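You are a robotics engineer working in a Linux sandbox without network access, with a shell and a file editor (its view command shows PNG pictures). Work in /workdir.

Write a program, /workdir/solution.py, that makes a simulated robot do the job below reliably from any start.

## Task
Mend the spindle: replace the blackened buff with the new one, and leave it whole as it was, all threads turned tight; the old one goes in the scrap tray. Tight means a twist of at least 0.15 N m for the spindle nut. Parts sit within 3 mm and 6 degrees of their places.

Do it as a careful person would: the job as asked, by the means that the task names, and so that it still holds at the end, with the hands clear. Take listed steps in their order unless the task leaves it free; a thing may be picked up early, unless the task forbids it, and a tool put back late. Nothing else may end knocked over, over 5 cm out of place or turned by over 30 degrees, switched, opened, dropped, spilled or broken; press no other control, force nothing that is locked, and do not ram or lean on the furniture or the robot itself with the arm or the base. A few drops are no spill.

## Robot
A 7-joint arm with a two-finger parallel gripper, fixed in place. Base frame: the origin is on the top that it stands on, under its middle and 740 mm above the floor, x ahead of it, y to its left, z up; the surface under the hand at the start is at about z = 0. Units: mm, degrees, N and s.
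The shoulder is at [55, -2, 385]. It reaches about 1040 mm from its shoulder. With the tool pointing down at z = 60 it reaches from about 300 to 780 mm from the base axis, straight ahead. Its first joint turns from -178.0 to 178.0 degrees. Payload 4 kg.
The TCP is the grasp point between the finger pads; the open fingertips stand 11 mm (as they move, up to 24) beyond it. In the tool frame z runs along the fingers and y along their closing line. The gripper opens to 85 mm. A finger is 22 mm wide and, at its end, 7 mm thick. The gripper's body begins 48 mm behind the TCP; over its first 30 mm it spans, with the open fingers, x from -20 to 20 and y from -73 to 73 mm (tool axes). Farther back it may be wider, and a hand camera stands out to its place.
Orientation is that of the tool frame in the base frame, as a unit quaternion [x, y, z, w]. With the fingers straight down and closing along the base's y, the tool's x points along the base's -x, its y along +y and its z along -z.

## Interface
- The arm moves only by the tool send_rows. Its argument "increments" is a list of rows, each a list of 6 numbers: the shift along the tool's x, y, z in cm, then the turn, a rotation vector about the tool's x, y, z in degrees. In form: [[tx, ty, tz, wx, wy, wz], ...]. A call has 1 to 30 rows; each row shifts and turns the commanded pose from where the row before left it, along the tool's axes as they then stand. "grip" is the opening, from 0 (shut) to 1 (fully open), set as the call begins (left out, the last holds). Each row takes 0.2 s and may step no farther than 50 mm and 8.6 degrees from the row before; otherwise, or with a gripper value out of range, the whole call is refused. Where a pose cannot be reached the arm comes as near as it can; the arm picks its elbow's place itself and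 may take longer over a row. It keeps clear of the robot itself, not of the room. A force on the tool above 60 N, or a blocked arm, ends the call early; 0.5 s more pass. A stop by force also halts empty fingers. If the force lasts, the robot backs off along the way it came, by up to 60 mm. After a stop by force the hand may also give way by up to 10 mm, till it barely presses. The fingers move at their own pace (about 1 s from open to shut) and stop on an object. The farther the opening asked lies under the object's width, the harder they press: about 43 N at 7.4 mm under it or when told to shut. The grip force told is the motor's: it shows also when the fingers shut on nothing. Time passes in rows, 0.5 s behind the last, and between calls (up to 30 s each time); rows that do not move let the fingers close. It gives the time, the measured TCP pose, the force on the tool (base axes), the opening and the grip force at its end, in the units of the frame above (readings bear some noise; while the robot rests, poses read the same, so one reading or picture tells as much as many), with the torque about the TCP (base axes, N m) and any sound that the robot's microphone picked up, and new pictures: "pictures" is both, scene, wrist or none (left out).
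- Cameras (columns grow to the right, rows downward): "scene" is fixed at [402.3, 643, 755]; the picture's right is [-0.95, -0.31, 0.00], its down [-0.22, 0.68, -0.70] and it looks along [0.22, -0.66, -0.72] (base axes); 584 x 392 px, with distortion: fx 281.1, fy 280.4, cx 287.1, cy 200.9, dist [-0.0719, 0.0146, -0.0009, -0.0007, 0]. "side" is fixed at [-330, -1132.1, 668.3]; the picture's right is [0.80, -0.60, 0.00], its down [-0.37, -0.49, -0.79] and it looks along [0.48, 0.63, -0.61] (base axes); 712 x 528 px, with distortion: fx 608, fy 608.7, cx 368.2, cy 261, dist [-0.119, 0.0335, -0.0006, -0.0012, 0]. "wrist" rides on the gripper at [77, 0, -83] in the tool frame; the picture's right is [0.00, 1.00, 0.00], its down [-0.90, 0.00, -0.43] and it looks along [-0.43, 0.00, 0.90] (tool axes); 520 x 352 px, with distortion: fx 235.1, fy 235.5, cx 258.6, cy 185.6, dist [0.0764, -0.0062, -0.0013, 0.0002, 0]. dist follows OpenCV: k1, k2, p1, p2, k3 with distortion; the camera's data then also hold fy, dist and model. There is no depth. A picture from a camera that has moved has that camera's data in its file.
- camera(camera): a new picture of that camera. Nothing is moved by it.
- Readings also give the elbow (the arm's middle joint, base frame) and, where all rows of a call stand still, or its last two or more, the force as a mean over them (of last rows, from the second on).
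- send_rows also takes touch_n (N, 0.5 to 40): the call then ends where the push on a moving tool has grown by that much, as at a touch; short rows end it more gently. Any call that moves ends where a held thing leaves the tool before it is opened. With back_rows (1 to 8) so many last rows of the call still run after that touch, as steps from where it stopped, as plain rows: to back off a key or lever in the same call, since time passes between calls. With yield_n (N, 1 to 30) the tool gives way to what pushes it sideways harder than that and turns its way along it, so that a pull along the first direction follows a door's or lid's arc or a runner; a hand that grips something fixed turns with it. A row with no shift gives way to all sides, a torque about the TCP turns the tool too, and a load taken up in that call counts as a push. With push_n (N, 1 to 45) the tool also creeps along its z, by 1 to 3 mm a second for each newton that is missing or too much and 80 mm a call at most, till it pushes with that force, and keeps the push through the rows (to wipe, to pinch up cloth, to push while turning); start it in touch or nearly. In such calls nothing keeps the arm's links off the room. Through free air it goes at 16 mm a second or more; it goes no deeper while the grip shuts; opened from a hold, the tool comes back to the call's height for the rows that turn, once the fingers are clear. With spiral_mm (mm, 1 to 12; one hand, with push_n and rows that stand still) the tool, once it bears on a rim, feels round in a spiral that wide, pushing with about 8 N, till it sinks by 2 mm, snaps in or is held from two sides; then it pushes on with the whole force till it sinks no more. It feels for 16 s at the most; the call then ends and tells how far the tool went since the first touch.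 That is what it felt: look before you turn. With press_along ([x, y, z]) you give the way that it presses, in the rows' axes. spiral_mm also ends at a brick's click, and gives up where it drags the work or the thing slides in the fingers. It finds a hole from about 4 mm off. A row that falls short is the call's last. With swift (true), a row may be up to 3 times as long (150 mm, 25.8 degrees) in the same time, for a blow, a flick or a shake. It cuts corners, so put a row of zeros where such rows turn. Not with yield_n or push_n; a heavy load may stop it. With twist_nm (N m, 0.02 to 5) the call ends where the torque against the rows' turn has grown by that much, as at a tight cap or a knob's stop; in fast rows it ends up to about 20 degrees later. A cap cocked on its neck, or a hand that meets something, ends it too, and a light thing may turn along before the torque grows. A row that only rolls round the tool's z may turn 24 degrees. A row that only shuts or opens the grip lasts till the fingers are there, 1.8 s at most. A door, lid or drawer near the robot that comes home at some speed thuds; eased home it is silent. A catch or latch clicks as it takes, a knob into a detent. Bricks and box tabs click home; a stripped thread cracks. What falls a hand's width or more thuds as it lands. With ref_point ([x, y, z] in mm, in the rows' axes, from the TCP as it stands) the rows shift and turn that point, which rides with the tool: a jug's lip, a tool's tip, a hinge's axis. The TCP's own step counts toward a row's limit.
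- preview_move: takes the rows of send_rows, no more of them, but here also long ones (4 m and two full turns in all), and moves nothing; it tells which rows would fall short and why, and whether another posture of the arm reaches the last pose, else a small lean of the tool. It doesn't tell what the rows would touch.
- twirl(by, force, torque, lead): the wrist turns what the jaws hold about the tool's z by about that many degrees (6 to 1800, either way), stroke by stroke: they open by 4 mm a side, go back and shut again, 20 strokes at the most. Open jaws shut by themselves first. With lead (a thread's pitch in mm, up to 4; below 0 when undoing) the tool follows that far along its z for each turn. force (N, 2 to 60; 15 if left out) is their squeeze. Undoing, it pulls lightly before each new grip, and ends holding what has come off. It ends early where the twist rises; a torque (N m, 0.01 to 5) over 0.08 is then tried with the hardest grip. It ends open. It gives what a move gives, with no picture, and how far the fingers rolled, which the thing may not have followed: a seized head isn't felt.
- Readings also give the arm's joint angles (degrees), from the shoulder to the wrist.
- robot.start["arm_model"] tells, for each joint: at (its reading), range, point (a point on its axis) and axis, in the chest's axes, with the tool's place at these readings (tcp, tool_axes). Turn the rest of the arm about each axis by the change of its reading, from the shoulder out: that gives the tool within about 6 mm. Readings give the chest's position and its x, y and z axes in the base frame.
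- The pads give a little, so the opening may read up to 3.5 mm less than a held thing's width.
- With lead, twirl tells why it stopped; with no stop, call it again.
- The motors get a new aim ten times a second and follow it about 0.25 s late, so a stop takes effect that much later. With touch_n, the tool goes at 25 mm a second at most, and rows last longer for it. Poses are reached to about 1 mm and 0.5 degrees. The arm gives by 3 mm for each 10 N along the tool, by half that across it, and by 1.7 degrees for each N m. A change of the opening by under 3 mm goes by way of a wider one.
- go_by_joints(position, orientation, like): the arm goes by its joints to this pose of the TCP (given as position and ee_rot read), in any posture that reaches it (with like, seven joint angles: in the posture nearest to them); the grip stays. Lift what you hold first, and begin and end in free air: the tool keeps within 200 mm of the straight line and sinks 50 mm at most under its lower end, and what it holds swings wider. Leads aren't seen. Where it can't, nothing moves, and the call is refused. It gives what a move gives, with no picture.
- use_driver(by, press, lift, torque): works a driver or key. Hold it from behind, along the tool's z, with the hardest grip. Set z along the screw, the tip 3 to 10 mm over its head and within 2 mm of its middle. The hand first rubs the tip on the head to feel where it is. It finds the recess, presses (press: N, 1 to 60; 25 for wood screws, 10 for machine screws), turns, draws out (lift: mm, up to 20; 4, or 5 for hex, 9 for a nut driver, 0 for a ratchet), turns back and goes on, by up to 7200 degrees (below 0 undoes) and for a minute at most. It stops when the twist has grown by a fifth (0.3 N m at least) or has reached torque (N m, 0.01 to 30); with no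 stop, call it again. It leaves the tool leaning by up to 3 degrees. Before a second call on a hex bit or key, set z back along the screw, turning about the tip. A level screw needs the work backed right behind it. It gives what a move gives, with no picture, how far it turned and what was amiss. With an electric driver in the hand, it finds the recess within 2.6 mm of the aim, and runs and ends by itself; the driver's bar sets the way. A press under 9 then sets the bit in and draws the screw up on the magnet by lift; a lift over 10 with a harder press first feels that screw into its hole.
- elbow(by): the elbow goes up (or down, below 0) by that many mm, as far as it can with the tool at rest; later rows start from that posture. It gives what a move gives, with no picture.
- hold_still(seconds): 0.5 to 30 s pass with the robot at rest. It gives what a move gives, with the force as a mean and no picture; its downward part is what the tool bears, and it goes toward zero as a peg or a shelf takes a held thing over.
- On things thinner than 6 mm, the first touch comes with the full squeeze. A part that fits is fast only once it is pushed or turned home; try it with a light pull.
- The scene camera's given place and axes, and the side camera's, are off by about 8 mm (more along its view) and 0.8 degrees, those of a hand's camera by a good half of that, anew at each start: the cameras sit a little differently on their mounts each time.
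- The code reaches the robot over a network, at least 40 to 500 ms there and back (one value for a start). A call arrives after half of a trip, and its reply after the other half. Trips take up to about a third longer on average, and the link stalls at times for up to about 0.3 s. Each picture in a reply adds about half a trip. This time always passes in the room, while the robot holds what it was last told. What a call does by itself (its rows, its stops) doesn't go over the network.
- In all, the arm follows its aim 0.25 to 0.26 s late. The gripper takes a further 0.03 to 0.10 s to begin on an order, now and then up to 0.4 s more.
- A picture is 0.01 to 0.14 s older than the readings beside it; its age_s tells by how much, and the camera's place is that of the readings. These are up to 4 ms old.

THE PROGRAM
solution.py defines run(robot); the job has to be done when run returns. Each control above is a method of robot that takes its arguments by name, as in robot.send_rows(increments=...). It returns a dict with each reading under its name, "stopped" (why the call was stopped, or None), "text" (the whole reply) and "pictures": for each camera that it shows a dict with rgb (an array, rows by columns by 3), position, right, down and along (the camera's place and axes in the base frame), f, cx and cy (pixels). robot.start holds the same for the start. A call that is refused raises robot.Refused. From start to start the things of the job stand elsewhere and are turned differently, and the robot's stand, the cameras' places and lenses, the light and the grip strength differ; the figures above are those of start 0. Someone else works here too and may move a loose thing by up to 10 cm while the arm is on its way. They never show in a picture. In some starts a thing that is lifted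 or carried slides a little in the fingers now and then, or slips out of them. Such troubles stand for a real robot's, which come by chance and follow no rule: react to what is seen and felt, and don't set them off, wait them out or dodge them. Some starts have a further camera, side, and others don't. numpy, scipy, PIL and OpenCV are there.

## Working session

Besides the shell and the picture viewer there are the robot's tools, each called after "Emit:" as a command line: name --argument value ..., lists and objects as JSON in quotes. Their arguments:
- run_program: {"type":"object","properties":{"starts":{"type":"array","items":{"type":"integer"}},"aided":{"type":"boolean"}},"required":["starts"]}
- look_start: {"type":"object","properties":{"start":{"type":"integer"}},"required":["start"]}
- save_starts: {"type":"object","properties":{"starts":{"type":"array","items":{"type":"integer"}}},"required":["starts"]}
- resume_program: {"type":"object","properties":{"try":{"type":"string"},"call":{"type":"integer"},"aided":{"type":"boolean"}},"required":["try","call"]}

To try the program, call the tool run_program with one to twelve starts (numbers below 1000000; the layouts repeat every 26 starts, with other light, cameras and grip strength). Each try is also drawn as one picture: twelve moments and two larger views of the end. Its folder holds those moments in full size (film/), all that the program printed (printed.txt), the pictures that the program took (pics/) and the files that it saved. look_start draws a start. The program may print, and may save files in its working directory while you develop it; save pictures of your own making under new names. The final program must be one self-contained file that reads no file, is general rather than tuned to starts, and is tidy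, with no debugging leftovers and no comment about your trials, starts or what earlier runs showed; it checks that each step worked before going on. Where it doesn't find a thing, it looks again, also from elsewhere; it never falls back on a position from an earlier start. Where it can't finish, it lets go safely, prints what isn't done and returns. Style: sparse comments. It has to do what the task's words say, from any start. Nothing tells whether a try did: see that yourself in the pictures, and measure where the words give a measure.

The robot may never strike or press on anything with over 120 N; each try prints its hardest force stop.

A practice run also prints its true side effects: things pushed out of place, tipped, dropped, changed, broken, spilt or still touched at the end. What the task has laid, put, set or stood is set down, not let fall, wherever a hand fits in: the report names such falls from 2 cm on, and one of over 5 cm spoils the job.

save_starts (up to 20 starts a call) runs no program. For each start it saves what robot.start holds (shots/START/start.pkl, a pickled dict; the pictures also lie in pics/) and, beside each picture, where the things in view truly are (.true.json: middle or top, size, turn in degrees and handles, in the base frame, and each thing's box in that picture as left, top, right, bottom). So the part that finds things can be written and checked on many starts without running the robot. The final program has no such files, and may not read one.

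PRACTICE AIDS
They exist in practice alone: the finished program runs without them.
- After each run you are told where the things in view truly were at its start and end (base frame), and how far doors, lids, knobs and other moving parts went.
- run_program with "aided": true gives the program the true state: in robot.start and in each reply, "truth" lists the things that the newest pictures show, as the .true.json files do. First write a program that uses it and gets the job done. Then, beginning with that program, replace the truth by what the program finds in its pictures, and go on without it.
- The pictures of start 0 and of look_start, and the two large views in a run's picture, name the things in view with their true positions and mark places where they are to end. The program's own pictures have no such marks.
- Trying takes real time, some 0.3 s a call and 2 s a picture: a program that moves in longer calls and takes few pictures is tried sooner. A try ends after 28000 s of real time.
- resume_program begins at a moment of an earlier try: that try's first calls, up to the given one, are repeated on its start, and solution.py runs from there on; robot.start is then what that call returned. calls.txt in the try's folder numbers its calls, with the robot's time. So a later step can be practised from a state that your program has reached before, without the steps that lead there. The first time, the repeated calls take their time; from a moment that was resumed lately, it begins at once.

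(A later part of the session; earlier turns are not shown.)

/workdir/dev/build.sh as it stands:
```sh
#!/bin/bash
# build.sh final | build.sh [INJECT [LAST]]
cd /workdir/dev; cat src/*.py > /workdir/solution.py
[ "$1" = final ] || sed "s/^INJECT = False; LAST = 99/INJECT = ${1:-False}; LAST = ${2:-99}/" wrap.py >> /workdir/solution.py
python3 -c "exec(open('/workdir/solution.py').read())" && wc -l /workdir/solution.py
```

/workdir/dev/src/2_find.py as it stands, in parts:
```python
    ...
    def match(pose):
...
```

```bash
cd /workdir; sed -n 331,610p dev/src/4_job.py; cat dev/off.py dev/lg2.py dev/ed.py
```

```text
        """Lowers the held part till it touches and lets go; False if it meets something too soon."""
        arm, part = self.arm, self.arm.held
        p, heading, tilt = self.holding_at(place, heading)
        self.travel(p + 30 * UP, heading, tilt)
        arm.go(p - 8 * UP, step=3, touch_n=3)
        if arm.p[2] < p[2] + 9:
            self.let_go(room)
            self.places[part] = place
        arm.go_z(max(90, arm.p[2] + 30))
        return arm.held is None

    def park(self, part, turn=None):
        arm, tilt = self.arm, self.upright_tilt()
        if turn is None:
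            turn = wrap(angles(arm.aim_axes)[0] - bearing(arm.aim))
        for _ in range(8):
            spot, heading = next(((spot, heading) for spot in self.spots(part)
                                  for cost, heading in sorted(self.headings(spot, tilt, turn)) if cost < 12),
                                 (None, None))
            if spot is None:
                break
            if self.set_down(spot, heading):
                return
            self.blocked.append((spot, part.radius + 15))
        raise Failed(f"there is no room to set the {part.name} down")

    def look_at_tray(self):
        for _ in range(3):
            ahead = bearing(self.tray.centre)
            shot = self.look(flat(self.tray.centre - 150 * towards(ahead), 230), ahead + 35, BUFF_TILT)
            tray = find_tray(shot)
            self.tray = tray or self.search_tray()
            if tray:
                return shot
        raise Failed("the scrap tray was not found")

    def scrap(self, part):
        self.look_at_tray()
        ahead = bearing(self.tray.centre)
        for inward, turn in ((0, 35), (0, 25), (10, 25), (20, 25), (20, 10), (0, 60), (0, 90)):
            place = flat(self.tray.centre - inward * towards(ahead), GROUNDS[RED])
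            p, heading, tilt = self.holding_at(place, ahead + turn)
            if self.room(p, orientation(heading, tilt)) > 8 and self.set_down(place, heading, 9):
                return
        raise Failed("the scrap tray is out of reach")

    # At the spindle

    def work_heading(self, part):
        return (bearing(self.spindle) + ASIDE, BUFF_TILT) if part in (BUFF, OLD_BUFF) else (bearing(self.spindle), 0.0)

    def arrive(self):
        """Goes over the spindle and measures it anew, for its stand is loose."""
        for _ in range(4):
            shot = self.look(flat(self.spindle, OVER_SPINDLE), bearing(self.spindle))
            fit = fit_plate(shot, self.spindle, self.plate_yaw, 0)
            if fit is None and plate_match(shot, self.spindle, self.plate_yaw) < 0.25:
                fit = fit_plate(shot, self.spindle, self.plate_yaw, 104)
            if fit is None:
                break
            centre, self.plate_yaw = fit
            if self.plate_bias is None and np.linalg.norm(centre - self.spindle) < 2:
                self.plate_bias = centre - self.spindle
            shift = centre - (0 if self.plate_bias is None else self.plate_bias) - self.spindle
            if np.linalg.norm(shift) > 0.8:
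                self.spindle = self.top.spindle = self.spindle + shift
            if np.linalg.norm(shift) < 6:
                break
        self.arm.tidy_posture()

    def feel_on_spindle(self, part):
        """The height of the part's underside if it is on the shaft, else None."""
        arm, gap = self.arm, max(part.width - 9, 13)
        heading, tilt = self.work_heading(part)
        arm.go_z(max(arm.aim[2], OVER_SPINDLE), step=20)
        self.arrive()
        p = grip_point(part, Pose(flat(self.spindle, part.seat), UP), heading, tilt, gap)
        on_top = p + (part.height - part.grip + fingertip(part.width)) * UP
        arm.go_exactly(flat(p, OVER_SPINDLE), heading, tilt, gap=gap)
        arm.go(on_top - 7 * UP, step=5, touch_n=4)
        z = part.seat + max(arm.p[2] - on_top[2], 0) if arm.stopped else None
        arm.go_z(OVER_SPINDLE, step=20)
        return z

    def take_off(self, part):
        arm = self.arm
        self.arrive()
        heading, tilt = self.work_heading(part)
        pose = Pose(flat(self.spindle, self.mounted[part]), UP)
        p = grip_point(part, pose, heading, tilt, part.width)
        arm.go(flat(p, OVER_SPINDLE), heading, tilt, gap=part.width + 16)
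        arm.go_exactly(p + 22 * UP, heading, tilt)
        arm.go(p, step=5, touch_n=5)
        if arm.stopped:
            arm.go_z(arm.p[2] + 1)
        if arm.p[2] > p[2] + 6 or not self.close_on(part, pose, part.width):
            raise Slipped(part.name)
        if part is NUT and (pose.base[2] < THREAD_START - 3 or not self.comes_free()):
            self.unscrew()
        del self.mounted[part]
        arm.go_z(OVER_SPINDLE, step=10)

    def rewind(self, turn, z):
        """Opens the fingers and brings them round to this turn, counted counterclockwise from straight ahead."""
        arm, ahead = self.arm, bearing(self.spindle)
        arm.go(flat(self.spindle, z), ahead + turn, gap=NUT.width + 9, first=1, still=1)
        if np.linalg.norm(arm.p - arm.aim) > 1.2:
            arm.go_exactly(flat(self.spindle, z), ahead + turn)

    def comes_free(self):
        """Pulls on the nut, gently enough not to lift the stand."""
        arm = self.arm
        z = arm.aim[2]
        for lift in (1, 2, 3, 4.5, 6, 8):
            arm.go_z(z + lift, still=3)
            if arm.force[2] < -2.5:
                arm.go_z(z)
                return False
        return True

    def unscrew(self):
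        arm = self.arm
        self.let_go(9)
        for stroke in range(2 * STROKES):
            self.rewind(STROKE_FROM, min(NUT.seat + stroke * LEAD, THREAD_START) + NUT.grip)
            # The push of the first stroke keeps the stand from turning along.
            arm.roll(-STROKE, lift=-2.0 * (stroke == 0), rise=LEAD, gap=NUT.width - 8)
            if stroke + 1 >= STROKES and self.comes_free():
                self.grasp, arm.held = Pose(NUT.grip * UP, -UP), NUT
                return
        arm.set_gap(NUT.width + 9)
        raise Failed("the nut does not come off")

    def slide_on(self, part, seat):
        """Lowers the held part over the shaft until its underside is at seat; False if it does not go."""
        arm = self.arm
        for _ in range(2):
            self.arrive()
            p, heading, tilt = self.holding_at(flat(self.spindle, SPINDLE_TIP + 9), self.work_heading(part)[0])
            home = p[2] - (SPINDLE_TIP + 9 - seat)
            if tilt > 10:
                arm.go(flat(p, OVER_SPINDLE), heading, tilt)
            arm.go_exactly(p, heading, tilt)
            for _ in range(4):
                arm.go_z(home - 4, step=4, touch_n=5)
                if arm.p[2] < home + 4:
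                    return True
                z = arm.p[2]
                arm.feel_for_hole(4 if z > p[2] - 14 else 2)
                if arm.p[2] > z - 2:
                    break
            arm.go_z(OVER_SPINDLE, step=10)
        return False

    def put_on(self, part):
        if not self.slide_on(part, THREAD_START if part is NUT else part.seat + 2 * (part is CAP)):
            self.park(part)
            raise Slipped(part.name)
        if part is CAP:
            self.press_cap()
        self.let_go(9)
        self.mounted[part] = part.seat
        if part is NUT:
            self.screw_on()
        self.arm.go_z(OVER_SPINDLE, step=20)

    def screw_on(self):
        arm = self.arm
        for stroke in range(2 * STROKES):
            z = max(THREAD_START - stroke * LEAD, NUT.seat) + NUT.grip
            self.rewind(STROKE_FROM + STROKE, z)
            arm.roll(STROKE, lift=-1.5, rise=-LEAD, gap=NUT.width - 3.5, twist_nm=0.12)
            if arm.stopped:
                self.rewind(STROKE_FROM + STROKE - 60, z)
                if self.tighten():
                    return self.check_nut()
        raise Failed("the nut does not come tight")

    def tighten(self):
        arm = self.arm
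        arm.roll(0, lift=-2.5, gap=0)
        twists = [0.0]
        for _ in range(24):
            arm.roll(4 if twists[-1] < 0.08 else 1.5)
            twists.append(arm.twist)
            if min(twists[-2:]) > TIGHT:
                return True
        return np.median(twists[-5:]) > 0.2

    def check_nut(self):
        """Feels the nut's top with the fingertips, one on each side of the shaft."""
        arm = self.arm
        top, gap = NUT.seat + NUT.height, 15
        arm.set_gap(NUT.width + 9)
        arm.go_z(top + fingertip(gap) + 12, step=10)
        arm.go(flat(self.spindle, top + fingertip(gap) + 9), bearing(self.spindle), gap=gap, still=3)
        arm.go_z(top + fingertip(gap) - 4, step=1.5, touch_n=3)
        error = arm.p[2] - fingertip(gap) - top
        if abs(error) > 2.5:
            raise Failed(f"the nut is tight {error:.1f} mm from its seat")

    def press_cap(self):
        arm = self.arm
        arm.heard = arm.heard.rpartition("pop")[2]
        for _ in range(3):
            if "snap" in arm.heard:
                return
            arm.go_z(arm.p[2] - 9, step=1.5, touch_n=16, still=2)
            if "snap" not in arm.heard:
                arm.feel_for_hole(2)
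        if "snap" not in arm.heard:
            raise Failed("the cap does not click home")

    # The job

    def recover(self, part):
        """Finds out whether a part that left the fingers is on the shaft or must be sought on the bench."""
        arm = self.arm
        arm.held, where = None, flat(arm.p)
        self.mounted.pop(part, None)
        self.fallen.add(part)
        if part in self.places:
            return
        z = self.feel_on_spindle(part) if apart(where, self.spindle) < 30 else None
        if z is None:
            self.places[part] = where
        else:
            self.mounted[part] = z

    def carry(self, part, deliver):
        for _ in range(6):
            try:
                if part in self.mounted:
                    self.take_off(part)
                else:
                    self.fetch(part)
                return deliver(part)
            except Slipped:
                self.recover(part)
        raise Failed(f"the {part.name} keeps slipping")

    def steps(self):
        yield "find the spindle, the new buff and the tray", self.survey
        for part in STACK:
            yield f"take the {part.name} off", lambda part=part: self.carry(part, self.park)
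        yield "put the blackened buff in the tray", lambda: self.carry(OLD_BUFF, self.scrap)
        for part in (BUFF, *STACK[::-1]):
            yield f"put the {part.name} on", lambda part=part: self.carry(part, self.put_on)

    def withdraw(self):
        arm = self.arm
        try:
            if arm.held:
                self.park(arm.held)
        except Failed:
            arm.go_z(20, step=4, touch_n=3)
            self.let_go()
        except Slipped:
            arm.held = None
        arm.go_z(max(arm.p[2], 300))


def run(robot):
    job = Job(robot)
    steps = list(job.steps())
    for done, (_, step) in enumerate(steps):
        try:
            step()
        except (Failed, robot.Refused) as trouble:
            print(f"Stopped: {trouble}. Not done: " + "; ".join(name for name, _ in steps[done:]) + ".")
            break
    else:
        print("The spindle is mended and the blackened buff is in the scrap tray.")
    job.withdraw()
import sys,pickle,glob,time,numpy as np
exec(''.join(open(f).read() for f in sorted(glob.glob('/workdir/dev/src/*.py'))))
np.set_printoptions(precision=2,suppress=True,linewidth=200)
PARTS={p.name:p for p in (CAP,NUT,FLANGE,COTTON,SPACER,OLD_BUFF,BUFF)}
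TN={'cap':'tip cap','nut':'spindle nut','flange':'clamp flange','cotton wheel':'stitched cotton wheel','spacer':'wheel spacer','new buff':'buff','blackened buff':'blackened buff'}
def load(run,n): return pickle.load(open(f'/workdir/runs/{run}/w{n:03d}.pkl','rb'))
def mkshot(d,mount=None,bench=None):
    sh=Shot(d,d['mount'] if mount is None else mount,d['bench'] if bench is None else bench)
    for side in (-1,1): sh.hide(d['p']+finger_corners(d['gap'],side)@d['R'].T)
    return sh
class R: start=pickle.load(open('/workdir/shots/0/start.pkl','rb'))
def job(run,n):
    d=load(run,n); j=Job(R); j.mount,j.bench,j.spindle=d['mount'],d['bench'],d['spindle']
    ds=[pickle.load(open(f,'rb')) for f in sorted(glob.glob(f'/workdir/runs/{run}/w*.pkl'))[:20]]
    ds=[x for x in ds if x['bench'] is None][-5:]
    j.top=Worktop([mkshot(x,d["mount"]) for x in ds],j.spindle,j.arm.shoulder)
    st=d['state']; j.plate_yaw=st['plate_yaw']; j.tray=st['tray'] and Tray(*st['tray'])
    j.places={PARTS[k]:v for k,v in st['places'].items()}; j.mounted={PARTS[k]:v for k,v in st['mounted'].items()}
    return j,d,mkshot(d)
import sys,re,numpy as np
for run in sys.argv[1:]:
    L=open(f'/workdir/runs/{run}/log.txt').read().split('\n'); S=None; out=[]; n=0; on=False
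    for l in L:
        m=re.match(r'(\d+) ',l)
        if m: n=m.group(1)
        if 'spindle stand' in l: S=np.array(eval(re.search(r'\[.*\]',l).group()))*[1,1,0]
        if l.startswith('STEP'):
            on='drill' in l or 'drill' not in '\n'.join(L); 
            if on: out.append('\n'+l[5:]+f'@{n}:'); name=l.split()[1].replace('new','buff')
        if not on: continue
        l=l.strip()
        if l.startswith('INJECT'): out.append('DROP')
        elif l.startswith(('TRUE','MOVED','SLID')) and (name in l or l.startswith('MOVED')):
            c=np.array(eval(re.findall(r'\[[^\]]*,[^\]]*\]',l)[-1]))-S
            out.append(('' if name in l else l.split('[')[0].split()[-1])+f"({c[0]:.0f},{c[1]:.0f},{c[2]:.0f})t{l.split()[-1]}")
        elif l.startswith('# pick'): out.append(f"pick@{n}{'+' if 'True' in l else '-'}")
        elif l.startswith('# set_down'): out.append('down'+('' if 'True' in l else '-'))
        elif l.startswith('# feel'): out.append('feel'+l.split('->')[1])
        elif l.startswith('# slide_on'): out.append('on'+('' if 'True' in l else '-'))
        elif l.startswith('FAILED'): out.append(f'FAILED@{n}')
        elif 'Error' in l: out.append(l)
        elif 'left the tool;' in l: out.append(f'SLIP@{n}')
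        elif "short by" in l: out.append(f'reach@{n}')
    print('==',run,' '.join(out))
def edit(p):
    global s,path
    path='/workdir/dev/'+p; s=open(path).read()
def save(): open(path,'w').write(s)
def swap(start,end,new):
    global s
    a=s.index(start); b=s.index(end,a) if end else len(s)
    s=s[:a]+new+s[b:]
def rep(a,b):
    global s
    assert a in s,a
    s=s.replace(a,b)
```

```bash
cd /workdir; cp -r dev/src /tmp/src_v3; dev/build.sh final
```

```text
1241 /workdir/solution.py
```

Emit:
run_program --starts '[103,110,123,140]' --aided false

```text
start 103: the program ran to its end; ended at 772 s after 302 calls; force stops 0; side effects: none; picture: runs/015_start103/film.png
truly, at the start (base frame, mm): spindle stand middle [161.0, -547.0, 77.0], turned -83.0 degrees; green abrasive wheel middle [161.0, -547.0, 46.0], turned -83.0 degrees; buff middle [204.0, -425.0, 8.0], turned 42.0 degrees; stitched cotton wheel middle [161.0, -547.0, 105.0], turned -83.0 degrees; clamp flange middle [161.0, -547.0, 120.0], turned -83.0 degrees; spindle nut middle [161.0, -547.0, 134.0], turned -83.0 degrees; tip cap middle [161.0, -547.0, 153.0], turned -83.0 degrees; blackened buff middle [161.0, -547.0, 74.0], turned -83.0 degrees; worn tray top [96.0, -808.0, 4.0], turned -91.0 degrees; spares board middle [40.0, -324.0, 9.0], turned -87.0 degrees; spindle leaflet middle [411.0, -561.0, 133.0], turned -79.0 degrees
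truly, at the end (base frame, mm): spindle stand middle [161.0, -547.0, 77.0], turned -83.0 degrees; green abrasive wheel middle [161.0, -547.0, 46.0], turned -83.0 degrees; buff middle [161.0, -547.0, 74.0], turned 57.0 degrees; stitched cotton wheel middle [161.0, -547.0, 105.0], turned -83.0 degrees; clamp flange middle [161.0, -547.0, 120.0], turned -91.0 degrees; spindle nut middle [161.0, -547.0, 134.0], turned 57.0 degrees; tip cap middle [161.0, -547.0, 153.0], turned -79.0 degrees; blackened buff middle [97.0, -806.0, 12.0], turned -132.0 degrees; worn tray top [96.0, -808.0, 4.0], turned -91.0 degrees; spindle leaflet middle [411.0, -561.0, 133.0], turned -79.0 degrees; spares board middle [40.0, -324.0, 9.0], turned -87.0 degrees; scrap tray middle [96.0, -808.0, 15.0], turned -91.0 degrees
The spindle is mended and the blackened buff is in the scrap tray.

start 110: the program ran to its end; ended at 753 s after 306 calls; force stops 0; side effects: none; picture: runs/015_start110/film.png
truly, at the start (base frame, mm): spindle stand middle [82.0, -562.0, 77.0], turned -107.0 degrees; green abrasive wheel middle [82.0, -562.0, 46.0], turned -107.0 degrees; buff middle [115.0, -292.0, 17.0], turned 162.0 degrees; stitched cotton wheel middle [82.0, -562.0, 105.0], turned -107.0 degrees; clamp flange middle [82.0, -562.0, 120.0], turned -107.0 degrees; spindle nut middle [82.0, -562.0, 134.0], turned -107.0 degrees; tip cap middle [82.0, -562.0, 153.0], turned -107.0 degrees; blackened buff middle [82.0, -562.0, 74.0], turned -107.0 degrees; worn tray top [81.0, -801.0, 4.0], turned -107.0 degrees
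truly, at the end (base frame, mm): spindle stand middle [82.0, -562.0, 77.0], turned -107.0 degrees; green abrasive wheel middle [82.0, -562.0, 46.0], turned -107.0 degrees; buff middle [81.0, -562.0, 74.0], turned 149.0 degrees; stitched cotton wheel middle [83.0, -562.0, 105.0], turned -108.0 degrees; clamp flange middle [83.0, -562.0, 120.0], turned -100.0 degrees; spindle nut middle [82.0, -562.0, 134.0], turned 36.0 degrees; tip cap middle [82.0, -562.0, 153.0], turned -108.0 degrees; blackened buff middle [85.0, -802.0, 12.0], turned -150.0 degrees; worn tray top [81.0, -801.0, 4.0], turned -107.0 degrees; spindle leaflet middle [384.0, -508.0, 133.0], turned -90.0 degrees; scrap tray middle [81.0, -801.0, 15.0], turned -107.0 degrees; spares board middle [86.0, -276.0, 9.0], turned -90.0 degrees
The spindle is mended and the blackened buff is in the scrap tray.

start 123: the program ran to its end; ended at 745 s after 323 calls; force stops 0; side effects: none; picture: runs/015_start123/film.png
truly, at the start (base frame, mm): spindle stand middle [449.0, 461.0, 77.0], turned 89.0 degrees; green abrasive wheel middle [449.0, 461.0, 46.0], turned 89.0 degrees; buff middle [216.0, 365.0, 17.0], turned 57.0 degrees; stitched cotton wheel middle [449.0, 461.0, 105.0], turned 89.0 degrees; clamp flange middle [449.0, 461.0, 120.0], turned 89.0 degrees; spindle nut middle [449.0, 461.0, 134.0], turned 89.0 degrees; tip cap middle [449.0, 461.0, 153.0], turned 89.0 degrees; blackened buff middle [449.0, 461.0, 74.0], turned 89.0 degrees; worn tray top [573.0, 692.0, 4.0], turned 41.0 degrees; spares board middle [204.0, 309.0, 9.0], turned 39.0 degrees
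truly, at the end (base frame, mm): spindle stand middle [449.0, 461.0, 77.0], turned 89.0 degrees; green abrasive wheel middle [449.0, 461.0, 46.0], turned 89.0 degrees; buff middle [449.0, 460.0, 74.0], turned 36.0 degrees; stitched cotton wheel middle [449.0, 460.0, 105.0], turned 89.0 degrees; clamp flange middle [449.0, 461.0, 120.0], turned 93.0 degrees; spindle nut middle [449.0, 461.0, 134.0], turned -99.0 degrees; tip cap middle [449.0, 461.0, 153.0], turned 90.0 degrees; blackened buff middle [573.0, 688.0, 12.0], turned 44.0 degrees; worn tray top [573.0, 692.0, 4.0], turned 41.0 degrees; scrap tray middle [573.0, 692.0, 15.0], turned 41.0 degrees; spindle leaflet middle [169.0, 671.0, 133.0], turned 39.0 degrees; spares board middle [204.0, 309.0, 9.0], turned 39.0 degrees
The spindle is mended and the blackened buff is in the scrap tray.

start 140: the program ran to its end; ended at 762 s after 308 calls; force stops 0; side effects: none; picture: runs/015_start140/film.png
truly, at the start (base frame, mm): spindle stand middle [390.0, 531.0, 77.0], turned 59.0 degrees; green abrasive wheel middle [390.0, 531.0, 46.0], turned 59.0 degrees; buff middle [307.0, 327.0, 17.0], turned -173.0 degrees; stitched cotton wheel middle [390.0, 531.0, 105.0], turned 59.0 degrees; clamp flange middle [390.0, 531.0, 120.0], turned 59.0 degrees; spindle nut middle [390.0, 531.0, 134.0], turned 59.0 degrees; tip cap middle [390.0, 531.0, 153.0], turned 59.0 degrees; blackened buff middle [390.0, 531.0, 74.0], turned 59.0 degrees; worn tray top [545.0, 656.0, 4.0], turned 20.0 degrees; spindle leaflet middle [182.0, 676.0, 133.0], turned 43.0 degrees; spares board middle [224.0, 259.0, 9.0], turned 56.0 degrees
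truly, at the end (base frame, mm): spindle stand middle [390.0, 531.0, 77.0], turned 59.0 degrees; green abrasive wheel middle [391.0, 531.0, 46.0], turned 59.0 degrees; buff middle [391.0, 531.0, 74.0], turned 180.0 degrees; stitched cotton wheel middle [390.0, 531.0, 105.0], turned 101.0 degrees; clamp flange middle [390.0, 530.0, 120.0], turned 61.0 degrees; spindle nut middle [390.0, 531.0, 134.0], turned -160.0 degrees; tip cap middle [390.0, 531.0, 153.0], turned 59.0 degrees; blackened buff middle [545.0, 658.0, 12.0], turned 15.0 degrees; worn tray top [545.0, 656.0, 4.0], turned 20.0 degrees; spindle leaflet middle [182.0, 676.0, 133.0], turned 43.0 degrees; scrap tray middle [545.0, 656.0, 15.0], turned 20.0 degrees; spares board middle [224.0, 259.0, 9.0], turned 56.0 degrees
The spindle is mended and the blackened buff is in the scrap tray.
```

View /workdir/runs/015_start110/film.png

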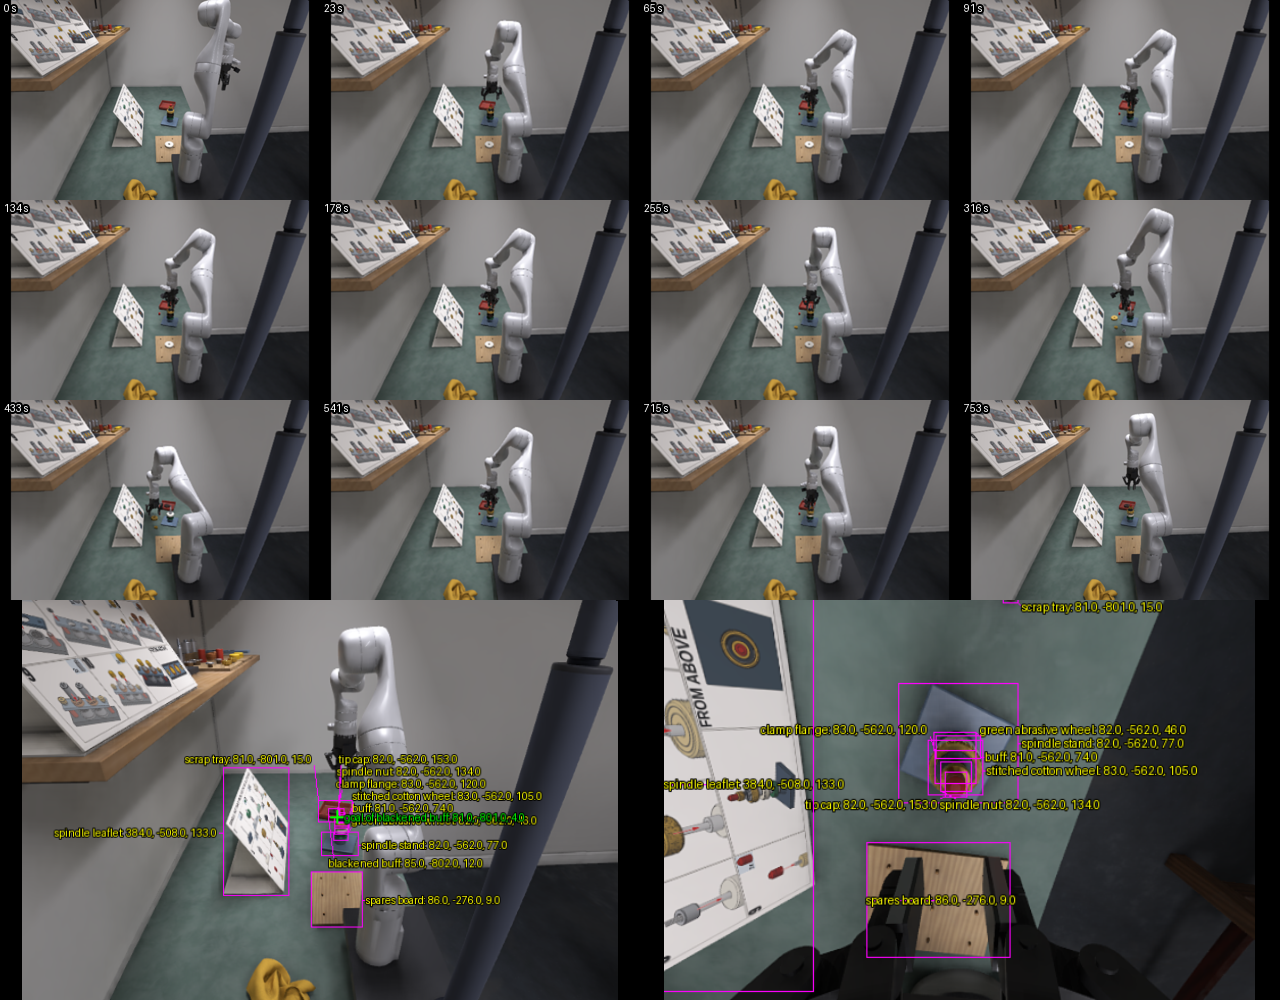

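```bash
cd /workdir; python3 dev/lg2.py 014_start2 014_start9 014_start17
```

```text
== 014_start2 
nut drill@118: (-190,-34,8)t0 (-206,-31,8)t0 pick@129- pick@139+ DROP (-127,58,8)t180 FAILED@144 
cap drill@145: pick@153+ DROP (-178,-21,9)t90 (-181,-20,9)t89 pick@168+ (-134,-43,9)t90 down pick@181+ (-143,-53,66)t74 down- down- down- down- down- down- down- down- FAILED@215 (64,-236,12)t16 down- down- down- SLIP@231 (-399,-166,11)t134 (-400,-164,10)t133 
spacer drill@232: (-28,-130,7)t0 pick@242+ DROP (-26,49,23)t0 FAILED@250 
flange drill@251: pick@258+ DROP (-62,-108,15)t29 pick@271- (-59,-105,14)t25 pick@279+ FAILED@279 (-58,-106,14)t26 
nut drill@282: 
cap drill@282: 
spacer drill@282: 
cotton wheel drill@282: pick@290+ DROP (54,83,9)t180 pick@305+ FAILED@305 
nut drill@308: 
cap drill@308: 
spacer drill@308: 
flange drill@308:
== 014_start9 
nut drill@113: pick@121+ DROP (-114,9,8)t0 pick@135+ (-100,81,8)t0 down 
cap drill@140: pick@148+ DROP (69,28,10)t0 FAILED@154 
spacer drill@155: (-173,-76,7)t0 pick@163+ DROP (11,-63,23)t0 FAILED@175 
flange drill@176: (-177,-20,6)t0 pick@184+ DROP (28,121,11)t147 (27,116,13)t131 (27,117,12)t137 pick@198- (26,116,8)t166 (25,117,7)t175 SLIP@208 (29,105,6)t180 pick@210- pick@222- pick@233- pick@245- (31,105,9)t163 (30,100,13)t129 (31,102,10)t158 (32,104,6)t180 pick@258- (32,105,9)t162 (31,102,14)t123 (35,109,12)t139 (38,115,6)t180 pick@269- (38,116,9)t163 (39,113,14)t125 (38,122,12)t133 (38,123,12)t139 pick@279- (43,119,12)t136 (42,121,11)t148 pick@291- FAILED@291 
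nut drill@292: pick@300+ DROP (105,47,8)t0 cap(67,28,10)t0 pick@314- leaflet(217,54,133)t0 pick@328+ (-141,2,8)t0 down pick@346+ (-138,-1,8)t0 down 
cap drill@351: 
spacer drill@351: 
cotton wheel drill@351: pick@358+ DROP (-60,-111,9)t180 pick@374- tray(-65,-219,4)tNone tray(-65,-219,15)t0 pick@387- pick@398+ (-115,71,9)t180 down (-118,71,9)t180 pick@412+ (-119,72,9)t180 down 
nut drill@417: pick@426+ DROP (-18,-66,24)t0 FAILED@434 
cap drill@435: 
spacer drill@435: 
flange drill@435:
== 014_start17 
nut drill@114: pick@123+ DROP flange(-97,106,6)t0 (-54,113,14)t90 (-45,111,14)t90 pick@139+ (123,6,14)t90 down pick@154+ (144,130,8)t0 down pick@168+ (125,5,8)t0 down 
cap drill@173: pick@181+ DROP (-106,76,10)t0 pick@195+ (120,-60,10)t0 down 
spacer drill@201: pick@209+ DROP (13,-123,7)t0 pick@227- pick@241- tray(66,-198,4)tNone tray(66,-198,15)t0 pick@257- pick@271- pick@284- pick@299- pick@312- tray(66,-200,4)tNone tray(66,-200,15)t0 pick@328- FAILED@328 
flange drill@329: pick@339+ DROP (36,35,22)t0 (32,39,22)t0 pick@355- pick@369- (31,42,22)t0 pick@385- pick@399- (29,44,22)t0 pick@410- pick@423- pick@434- FAILED@434 
nut drill@435: pick@442+ DROP (78,72,8)t180 pick@455+ (123,4,8)t180 down 
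cap drill@460: pick@469+ DROP (46,17,26)t0 pick@482- flange(27,44,22)t0 pick@498- pick@510- flange(26,46,22)t0 pick@523- flange(24,49,22)t0 pick@533- flange(22,51,22)t0 pick@548- FAILED@548 
spacer drill@549: 
cotton wheel drill@549: (-82,173,9)t0 pick@557+ DROP (-90,17,9)t0 (-90,15,9)t0 pick@570+ (-96,108,9)t0 down 
nut drill@575: pick@586+ DROP (-3,79,8)t0 pick@602- pick@613- pick@622- pick@633- flange(23,48,22)t0 pick@644- pick@656- pick@667- pick@677- FAILED@677 
cap drill@678: 
spacer drill@678: 
flange drill@678:
```

```bash
cd /workdir; cat > dev/seg.py <<'E'
import sys,re
run,a,b=sys.argv[1],int(sys.argv[2]),int(sys.argv[3]); n=0
for l in open(f'/workdir/runs/{run}/log.txt'):
    m=re.match(r'(\d+) ',l)
    if m: n=int(m.group(1))
    if a<=n<=b:
        l=re.sub(r'(_mysteps|one|_drill|_c|dropit|fetch|locate|measure)/','',l.rstrip()); l=re.sub(r' +',' ',l); l=re.sub(r'Mz \S+ ','',l)
        print(l[:210])
E
python3 dev/seg.py 014_start2 140 145; echo; python3 dev/seg.py 014_start2 158 186
```

```text
140 370.1 travel/go 14 [351.2 524.1 203.2] h52 t-0 F [-0.1 0.4 0.2] g 27.1 q [ 22 -19 65 3]
141 371.4 dropit 2 [284.1 548. 203.9] h52 t-0 F [0. 0.1 0.2] g 27.1 q [ 23 -19 64 -3]
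INJECT nut 86
142 373.0 dropit 1 {'grip': 35} [250.5 559.8 203.6] h52 t-0 F [-0.8 0.6 0.3] g 35.4 q [ 23 -19 64 -6] thud
 TRUE spindle nut [267.0, 566.0, 8.0] 180
143 376.0 close_view/look/travel/go 11 {'grip': 70} [250.1 560.2 108.1] h-14 t0 F [-0.1 0. -0.3] g 70.4 q [ 35 -37 57 -61]
 # find_upright (nut) -> ([268.69 564.96 -0. ] [-0. 0. 1.])
 # fit_tumbled (nut) -> (([268.62 565.18 0. ] [0. 0. 1.]) 0.94)
144 379.8 close_view/look/travel/go 13 {'grip': 70} [218.7 490.3 109.7] h66 t0 F [0.2 0.1 0. ] g 70.4 q [ 15 -17 41 7]
 # fit_tumbled (nut) -> (([268.08 565.58 0. ] [0. 0. 1.]) 0.88)
 # collar_shows () -> True
FAILED the nut could not be picked up
145 382.1 withdraw/go_z/go 5 [218.2 489.7 299.6] h66 t0 F [-0.2 0.2 -0.6] g 70.4 q [ 19 -12 67 3]
STEP cap drill

158 403.6 close_view/look/travel/go 4 {'grip': 70} [211.5 489.1 111.2] h66 t0 F [-0.3 -0.3 -0. ] g 70.5 q [ 15 -17 40 8]
 # find_upright (cap) -> ([211.6 486.5 0. ] [-0. -0. 1.])
 # fit_tumbled (cap) -> (([208.18 479.44 8.95] [0.49 0.87 0. ]) 0.96)
159 405.7 close_view/look/travel/go 4 {'grip': 70} [182.7 418.5 110.2] h66 t0 F [-0.2 -0.3 -0. ] g 70.5 q [ 14 -19 30 10]
 TRUE polishing cloth [-164.0, 169.0, 17.0] None
 # fit_tumbled (cap) -> (([208.22 479.47 8.95] [0.49 0.87 0. ]) 0.95)
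160 407.8 pick/travel/go 1 {'grip': 33} [182.7 418.5 110. ] h66 t0 F [-0.1 -0.2 0.1] g 33.4 q [ 14 -19 30 10]
161 410.8 pick/travel/go 11 {'grip': 33} [222.8 482.7 90. ] h151 t-0 F [ 0. -0.4 0.2] g 33.4 q [-7 10 37 71]
162 412.4 pick/travel/go 4 {'grip': 33} [222.2 483.3 91.3] h151 t30 F [-0.4 -0.2 0.5] g 33.4 q [-34 0 35 98]
163 413.4 pick/travel/go 1 {'grip': 33} [222.5 484.4 63.2] h151 t30 F [ 0.8 0.8 -0.3] g 33.4 q [-34 1 33 99]
164 414.8 pick/go_exactly/go 3 [221.7 484. 59. ] h151 t30 F [ 0.1 0.1 -0.4] g 33.4 q [-34 1 32 99]
165 416.2 pick/go_exactly/go 3 [223.3 482.8 59.1] h151 t30 F [ 0.3 0.3 -0. ] g 33.4 q [-34 1 32 99]
166 418.3 pick/go 7 {'touch_n': 4} [222.7 483. 28.4] h151 t30 F [ 0.5 -0.5 0.1] g 33.4 q [-33 2 30 100]
167 419.7 pick/close_on/set_gap 1 {'grip': 10} [222.7 482.9 28.5] h151 t30 F [-0.2 0.2 -0.1] g 20.1 q [-33 2 30 100]
168 421.3 pick/go_z/go 4 [222.1 482.6 90.2] h150 t30 F [-0.2 0.6 0.1] g 20.1 q [-34 -1 35 99]
 HELD tip cap [-1. 0.3 22.8] 90
 # pick (cap) -> True
169 423.3 park/set_down/travel/go 5 [263.7 462.6 90.7] h135 t-0 F [-0.7 -0.5 -0.1] g 20.1 q [-4 4 36 65]
170 424.3 park/set_down/travel/go 1 [262.4 462.8 62.8] h135 t0 F [ 0.2 -0.3 -0.5] g 20.1 q [-3 5 33 65]
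171 427.6 park/set_down/go 13 {'touch_n': 3} [262.1 462.2 31.8] h135 t0 F [-0.1 -0.5 0. ] g 20.1 q [-3 5 30 65] the force on the tool changed by a
172 429.0 park/set_down/let_go/set_gap 1 {'grip': 32} [263.1 462.8 31.5] h135 t0 F [ 0.1 -0.1 0.1] g 32.6 q [-3 5 30 65]
 TRUE tip cap [260.0, 465.0, 9.0] 90
173 430.3 park/set_down/go_z/go 2 [261.7 462.8 88.2] h135 t0 F [0.3 0.1 0. ] g 32.6 q [-4 6 36 64]
 # set_down () -> True
174 433.6 close_view/look/travel/go 12 {'grip': 70} [264.1 464.3 109.4] h60 t0 F [0. 0.1 0.3] g 70.4 q [ 15 -18 40 9]
 # find_upright (cap) -> None
 # fit_tumbled (cap) -> (([252.9 457.92 8.91] [0.68 0.73 0. ]) 0.96)
175 435.6 close_view/look/travel/go 4 {'grip': 70} [225.2 397.9 108.5] h60 t0 F [-0.2 -0.5 0.1] g 70.4 q [ 13 -19 29 10]
 # fit_tumbled (cap) -> (([252.86 458.24 8.93] [0.71 0.7 0. ]) 0.96)
176 437.4 pick/travel/go 3 {'grip': 31} [259.2 465.3 88.5] h44 t-0 F [ 0.4 0.2 -0.1] g 31.2 q [ 19 -24 38 -2]
177 438.4 pick/travel/go 1 {'grip': 31} [260.3 466.5 58.8] h45 t0 F [ 0.2 0.1 -1.1] g 31.2 q [ 18 -25 35 -1]
178 439.8 pick/go_exactly/go 3 [259.9 466. 55.4] h45 t0 F [ 0.1 -0.1 0.1] g 31.2 q [ 17 -26 34 -1]
179 442.0 pick/go 7 {'touch_n': 4} [260.5 464.5 25.4] h45 t0 F [-0.4 -0.4 0.1] g 31.2 q [ 16 -26 31 0]
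180 443.4 pick/close_on/set_gap 1 {'grip': 8} [260.4 464.4 25.4] h45 t0 F [-0.2 0. -0. ] g 17.7 q [ 16 -26 31 0]
181 445.0 pick/go_z/go 4 [259.4 463.3 90.3] h45 t0 F [-0.4 0.6 0.2] g 17.7 q [ 18 -23 38 -3]
 HELD tip cap [-9.7 0.7 23.3] 80
 # pick (cap) -> True
182 446.0 park/set_down/travel/go 1 [259.7 463.5 90. ] h45 t0 F [ 0.4 -0.2 -0.2] g 17.1 q [ 18 -23 38 -3]
 SLID tip cap [-12.2 -0. 24. ] [-2.5 -0.8 0.7] [251.0, 455.0, 66.0] 74
183 449.2 park/set_down/travel/go 12 [275.2 453.1 89.3] h135 t-0 F [0.1 0.5 0.2] g 17.1 q [-5 6 36 65]
184 451.8 park/set_down/travel/go 8 [275.5 453.8 90.2] h135 t58 F [0. 0.2 0.2] g 17.1 q [-51 -5 35 113]
185 452.7 park/set_down/travel/go 1 [275.7 453.6 53. ] h135 t58 F [0.8 0.1 0.7] g 17.1 q [-50 -3 34 115]
186 455.0 park/set_down/go 13 {'touch_n': 3} [275.7 452.3 36.6] h135 t58 F [ 1.1 -0.5 1. ] g 17.1 q [-50 -2 34 116] the force on the tool changed by a
```

```bash
cd /workdir; python3 dev/seg.py 014_start17 213 241; echo; python3 dev/seg.py 014_start17 343 369
```

```text
213 465.9 dropit 1 {'grip': 32} [ -5. -708.1 204.7] h269 t0 F [-0.3 -0.5 -0.4] g 32.5 q [-11 10 88 2] thud
 TRUE wheel spacer [0.0, -751.0, 7.0] 0
214 467.3 close_view/look/travel/go 1 {'grip': 70} [ -4.1 -709. 204.7] h270 t0 F [ 0. 0.1 -1.1] g 70.5 q [-11 10 88 3]
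215 469.0 close_view/look/travel/go 5 {'grip': 70} [ -3.2 -708.9 110.5] h270 t0 F [-0.5 -0. -0.7] g 70.5 q [-10 10 76 2]
 # find_upright (spacer) -> ([ -0.28 -751.54 0. ] [-0. -0. 1.])
 # fit_tumbled (spacer) -> (([ -0.99 -748.8 6.48] [ 0.14 -0.52 0.84]) 0.78)
 # fit_tumbled (spacer) -> (([ 0.11 -650.54 0. ] [0. 0. 1.]) 0.74)
 # fit_tumbled (spacer) -> (([ -0.38 -700.47 11.86] [-0.08 1. 0. ]) 0.27)
216 471.1 close_view/look/travel/go 3 [ -4.5 -709.1 203.3] h270 t0 F [0.3 0.7 0. ] g 70.5 q [-10 9 88 3]
217 473.3 close_view/look/travel/go 7 {'grip': 70} [ 68.8 -669.2 206.1] h230 t25 F [-2. -0.2 -0.2] g 70.5 q [ 12 15 40 -59]
218 474.6 close_view/look/travel/go 3 {'grip': 70} [ 71.6 -669.7 170.1] h230 t25 F [ 0.3 -0.4 -0.9] g 70.5 q [ 13 15 36 -61]
 # find_upright (spacer) -> ([ -0.93 -751.41 -0. ] [-0. 0. 1.])
 # fit_tumbled (spacer) -> (([ -2.05 -749.16 6.45] [ 0.28 -0.46 0.84]) 0.81)
 # fit_tumbled (spacer) -> (([ 106.44 -688.68 0. ] [0. 0. 1.]) 0.25)
219 477.4 close_view/look/travel/go 7 {'grip': 70} [ 67.1 -714.7 110.8] h210 t0 F [ 0.1 -0.3 -0.1] g 70.5 q [ 3 -2 77 -60]
 # fit_tumbled (spacer) -> (([ 0.66 -756.21 6.43] [-0.16 0.52 0.84]) 0.79)
220 481.6 pick/travel/go 15 {'grip': 37} [ -4.2 -750.1 90.4] h-45 t35 F [-0.3 -1.1 -0.5] g 37.4 q [-47 20 40 58]
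221 482.6 pick/travel/go 1 {'grip': 37} [ -3.6 -750.9 69. ] h-45 t35 F [0.6 1.5 0.2] g 37.4 q [-47 20 39 59]
222 483.9 pick/go_exactly/go 3 [ -4. -750.1 64.3] h-45 t35 F [ 0.1 -0.1 0.2] g 37.4 q [-47 20 39 59]
223 485.2 pick/go_exactly/go 3 [ -4. -750.2 64.3] h-45 t35 F [-0. 0.2 0.1] g 37.4 q [-47 20 39 59]
224 486.4 pick/go_exactly/go 3 [ -3.6 -748.6 63.3] h-45 t35 F [0.6 0.2 0. ] g 37.4 q [-47 20 39 59]
225 488.1 pick/go 7 {'touch_n': 4} [ -4. -748.4 51. ] h-45 t35 F [-0.6 0.6 1. ] g 37.4 q [-46 20 38 60] the force on the tool changed by a
226 489.0 pick/go_z/go 1 [ -3.6 -748.7 53.3] h-45 t35 F [ 0.4 -0.1 -1.2] g 37.4 q [-46 20 38 60]
227 490.1 pick/go_z/go 2 [ -4. -747.7 91. ] h-45 t35 F [ 0.6 0.5 -0.1] g 37.4 q [-46 19 40 58]
 # pick (spacer) -> False
228 491.4 close_view/look/travel/go 3 [ -4.4 -747.6 205.5] h-45 t35 F [-0.4 -0.5 0.1] g 37.4 q [-47 16 49 55]
229 495.0 close_view/look/travel/go 11 {'grip': 70} [ 69.3 -668.8 205. ] h230 t25 F [ 0.4 0. -0.9] g 70.6 q [ 20 5 40 -52]
230 497.0 close_view/look/travel/go 3 {'grip': 70} [ 72. -668. 170.4] h230 t25 F [-0.1 -0. -0.3] g 70.6 q [ 20 5 36 -54]
 # find_upright (spacer) -> ([ -0.79 -751.59 0. ] [0. 0. 1.])
 # fit_tumbled (spacer) -> (([ -1.69 -752.94 0. ] [0. 0. 1.]) 0.80)
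 # fit_tumbled (spacer) -> (([ 107.45 -688.36 0. ] [0. 0. 1.]) 0.26)
231 499.8 close_view/look/travel/go 7 {'grip': 70} [ 65.7 -713.5 111.6] h210 t0 F [-0.4 -0.1 0.1] g 70.6 q [ 11 -11 78 -58]
 # fit_tumbled (spacer) -> (([ 0.06 -756.28 6.5 ] [-0.07 0.54 0.84]) 0.80)
232 501.6 pick/travel/go 3 [ 66.5 -712.3 205.3] h210 t0 F [ 0.9 0.7 -0.5] g 70.6 q [ 12 -11 90 -58]
233 503.2 pick/travel/go 3 {'grip': 37} [ 65.7 -615.3 207.4] h210 t0 F [ 0. 1.2 -0.3] g 37.1 q [ 10 -8 66 -55]
234 505.9 pick/travel/go 10 {'grip': 37} [ 7.5 -614.8 206.5] h135 t0 F [-0.1 0.4 0.3] g 37.1 q [ 28 -24 69 -116]
235 507.4 pick/travel/go 4 {'grip': 37} [ -2.7 -750.2 205.6] h135 t-25 F [-0.5 -0.2 0. ] g 37.1 q [ 16 -39 66 -108]
236 508.8 pick/travel/go 4 {'grip': 37} [ -2.8 -750.3 66.3] h135 t-25 F [-0.1 0.5 0.2] g 37.1 q [ 13 -42 53 -100]
237 510.1 pick/go_exactly/go 3 [ -3. -748.7 63.2] h135 t-25 F [ 0.4 0.2 -0.2] g 37.1 q [ 13 -42 53 -99]
238 511.4 pick/go_exactly/go 3 [ -2.6 -750. 64.5] h135 t-25 F [ 0.1 -0.1 -0.1] g 37.1 q [ 13 -42 53 -100]
239 513.1 pick/go 6 {'touch_n': 4} [ -2.8 -750.9 51.6] h135 t-25 F [-0.5 0.2 1.2] g 37.1 q [ 12 -43 52 -99] the force on the tool changed by a
240 514.0 pick/go_z/go 1 [ -1.6 -749.6 52. ] h135 t-25 F [-0.4 0. 0.6] g 37.1 q [ 12 -43 52 -99]
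241 515.1 pick/go_z/go 2 [ -2. -750. 88.5] h135 t-25 F [-0.1 0.4 0.3] g 37.1 q [ 13 -42 55 -101]
 # pick (spacer) -> False

343 713.4 dropit 1 {'grip': 32} [ 30.5 -585.7 204.8] h269 t0 F [-1.3 0.9 0.3] g 31.6 q [10 -8 61 8] thud
 TRUE clamp flange [23.0, -593.0, 22.0] 0
344 715.2 close_view/look/travel/go 3 {'grip': 70} [ 31.7 -585.6 204.8] h-87 t-0 F [ 0. -0.1 -0.3] g 70.9 q [ 9 -7 61 11]
 # find_upright (flange) -> ([ 21.48 -592.91 12. ] [-0. -0. 1.])
 # fit_tumbled (flange) -> (([ 22. -592.11 12. ] [0. 0. 1.]) 0.75)
345 717.5 close_view/look/travel/go 5 {'grip': 70} [ 25.8 -509.3 112.1] h-87 t0 F [-0.2 -0.2 -0.6] g 70.9 q [ 7 -9 39 14]
 # fit_tumbled (flange) -> (([ 22.85 -591.48 12. ] [0. 0. 1.]) 0.50)
346 720.0 sightings/views_round/look/travel/go 7 {'grip': 85} [ 30.4 -583.9 297.2] h-87 t15 F [-0.1 -0.4 0.9] g 85.2 q [ 7 -8 49 13]
 # fit_tumbled (flange) -> (([ 22.88 -593.03 12. ] [0. 0. 1.]) 0.75)
 # fit_tumbled (flange) -> (([-174.07 -288.35 19.76] [0.86 0.52 0. ]) 0.60)
347 722.6 close_view/look/travel/go 6 {'grip': 70} [ 22.3 -593. 203.1] h-68 t-0 F [-0.2 0. 0.1] g 70.5 q [ 4 -3 62 28]
 # find_upright (flange) -> None
 # fit_tumbled (flange) -> (([ 22.09 -578.81 0. ] [0. 0. 1.]) 0.66)
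348 725.0 close_view/look/travel/go 5 {'grip': 70} [ 21.3 -515.4 108.9] h-88 t-0 F [-0.1 0.2 -0.7] g 70.5 q [ 8 -9 40 14]
 # fit_tumbled (flange) -> (([ 24.49 -577.96 0. ] [0. 0. 1.]) 0.63)
349 726.8 pick/travel/go 3 [ 20.1 -516.3 203.4] h-87 t-0 F [ 0. 0.3 -0.5] g 70.5 q [10 -8 52 13]
350 730.6 pick/travel/go 16 {'grip': 37} [ 27.5 -576.4 204.8] h32 t-25 F [-0.4 -1.2 0.4] g 37.0 q [-4 39 44 86]
351 732.2 pick/travel/go 4 {'grip': 37} [ 27.6 -576.6 65.9] h32 t-25 F [0.2 0.9 0.1] g 37.0 q [ 3 47 29 72]
352 733.5 pick/go_exactly/go 3 [ 27.3 -576.7 62.3] h32 t-25 F [ 0.1 -0.2 -0.2] g 37.0 q [ 3 47 28 72]
353 735.5 pick/go 7 {'touch_n': 4} [ 28.3 -577.8 46.5] h33 t-25 F [0. 0. 0.6] g 37.0 q [ 4 47 26 70] the force on the tool changed by a
 MOVED clamp flange [19.0, -589.0, 22.0] 0
354 736.3 pick/go_z/go 1 [ 27.6 -576.2 48.5] h32 t-25 F [-0.2 0.5 0. ] g 37.0 q [ 5 48 26 70]
355 737.6 pick/go_z/go 3 [ 26.5 -576.2 90.1] h33 t-25 F [ 0.4 -0.3 -0.3] g 37.0 q [ 2 46 30 74]
 # pick (flange) -> False
356 738.9 close_view/look/travel/go 3 [ 26.6 -574.9 205.4] h33 t-25 F [ 0. -0.2 -0.5] g 37.0 q [-5 39 44 85]
357 742.7 close_view/look/travel/go 16 {'grip': 70} [ 25.3 -577.6 205.5] h-68 t-0 F [-0.1 -0.3 -0.2] g 70.5 q [ 3 -2 60 27]
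 # find_upright (flange) -> ([ 19.43 -591.69 20.98] [-0. 0.04 1. ])
 # fit_tumbled (flange) -> (([ 17.1 -592.11 6.46] [ 0.3 -0.13 0.95]) 0.65)
358 744.9 close_view/look/travel/go 5 {'grip': 70} [ 21.8 -501.9 109.7] h-88 t-0 F [-0.1 0.5 -0.4] g 70.5 q [ 7 -8 38 14]
 # fit_tumbled (flange) -> (([ 21.98 -578.63 0. ] [0. 0. 1.]) 0.49)
359 747.5 sightings/views_round/look/travel/go 7 {'grip': 85} [ 25.6 -581.2 300.7] h-88 t15 F [-0.1 0.1 0.7] g 85.3 q [ 8 -8 48 13]
 # fit_tumbled (flange) -> (([ 20.7 -584.39 0. ] [0. 0. 1.]) 0.69)
 # fit_tumbled (flange) -> (([-176.39 -283.02 19.94] [0.89 0.46 0. ]) 0.66)
360 749.9 close_view/look/travel/go 6 {'grip': 70} [ 21.5 -585.2 205.2] h-68 t-0 F [ 0. -0.3 -0.6] g 70.5 q [ 5 -4 61 28]
 # find_upright (flange) -> None
 # fit_tumbled (flange) -> (([ 21.17 -577.06 0. ] [0. 0. 1.]) 0.69)
361 752.0 close_view/look/travel/go 5 {'grip': 70} [ 19.4 -507.3 112.6] h-88 t0 F [-0.2 0.4 -0.7] g 70.5 q [ 8 -10 39 15]
 # fit_tumbled (flange) -> (([ 22.03 -578.18 0. ] [0. 0. 1.]) 0.57)
362 753.8 pick/travel/go 3 [ 18.8 -508.2 207.2] h-88 t0 F [-0.6 0.2 0.1] g 70.5 q [ 9 -8 52 13]
363 756.4 pick/travel/go 9 {'grip': 37} [ 27.5 -576.1 204.9] h212 t35 F [0.7 0.1 0.2] g 37.2 q [ 53 -15 31 -57]
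364 758.0 pick/travel/go 4 {'grip': 37} [ 27.1 -575. 63.2] h212 t35 F [-0.5 -0.7 0.9] g 37.2 q [ 45 -21 18 -60]
365 759.3 pick/go_exactly/go 3 [ 27.3 -576. 59.9] h212 t35 F [ 0.3 -0.2 -0. ] g 37.2 q [ 45 -21 18 -60]
366 760.5 pick/go_exactly/go 3 [ 26.1 -575.6 61.4] h213 t35 F [-0.3 -0.1 -0. ] g 37.2 q [ 44 -21 16 -60]
367 762.4 pick/go 6 {'touch_n': 4} [ 26.5 -575.8 43.7] h212 t35 F [ 0. -0.7 1.6] g 37.2 q [ 43 -22 15 -60] the force on the tool changed by a
368 763.2 pick/go_z/go 1 [ 25.6 -576.2 44.5] h212 t35 F [-1. -0.5 0.4] g 37.2 q [ 43 -22 15 -60]
369 764.5 pick/go_z/go 3 [ 25.9 -575.4 89.6] h213 t35 F [ 1. -0.7 0.1] g 37.2 q [ 46 -20 18 -59]
 # pick (flange) -> False
```

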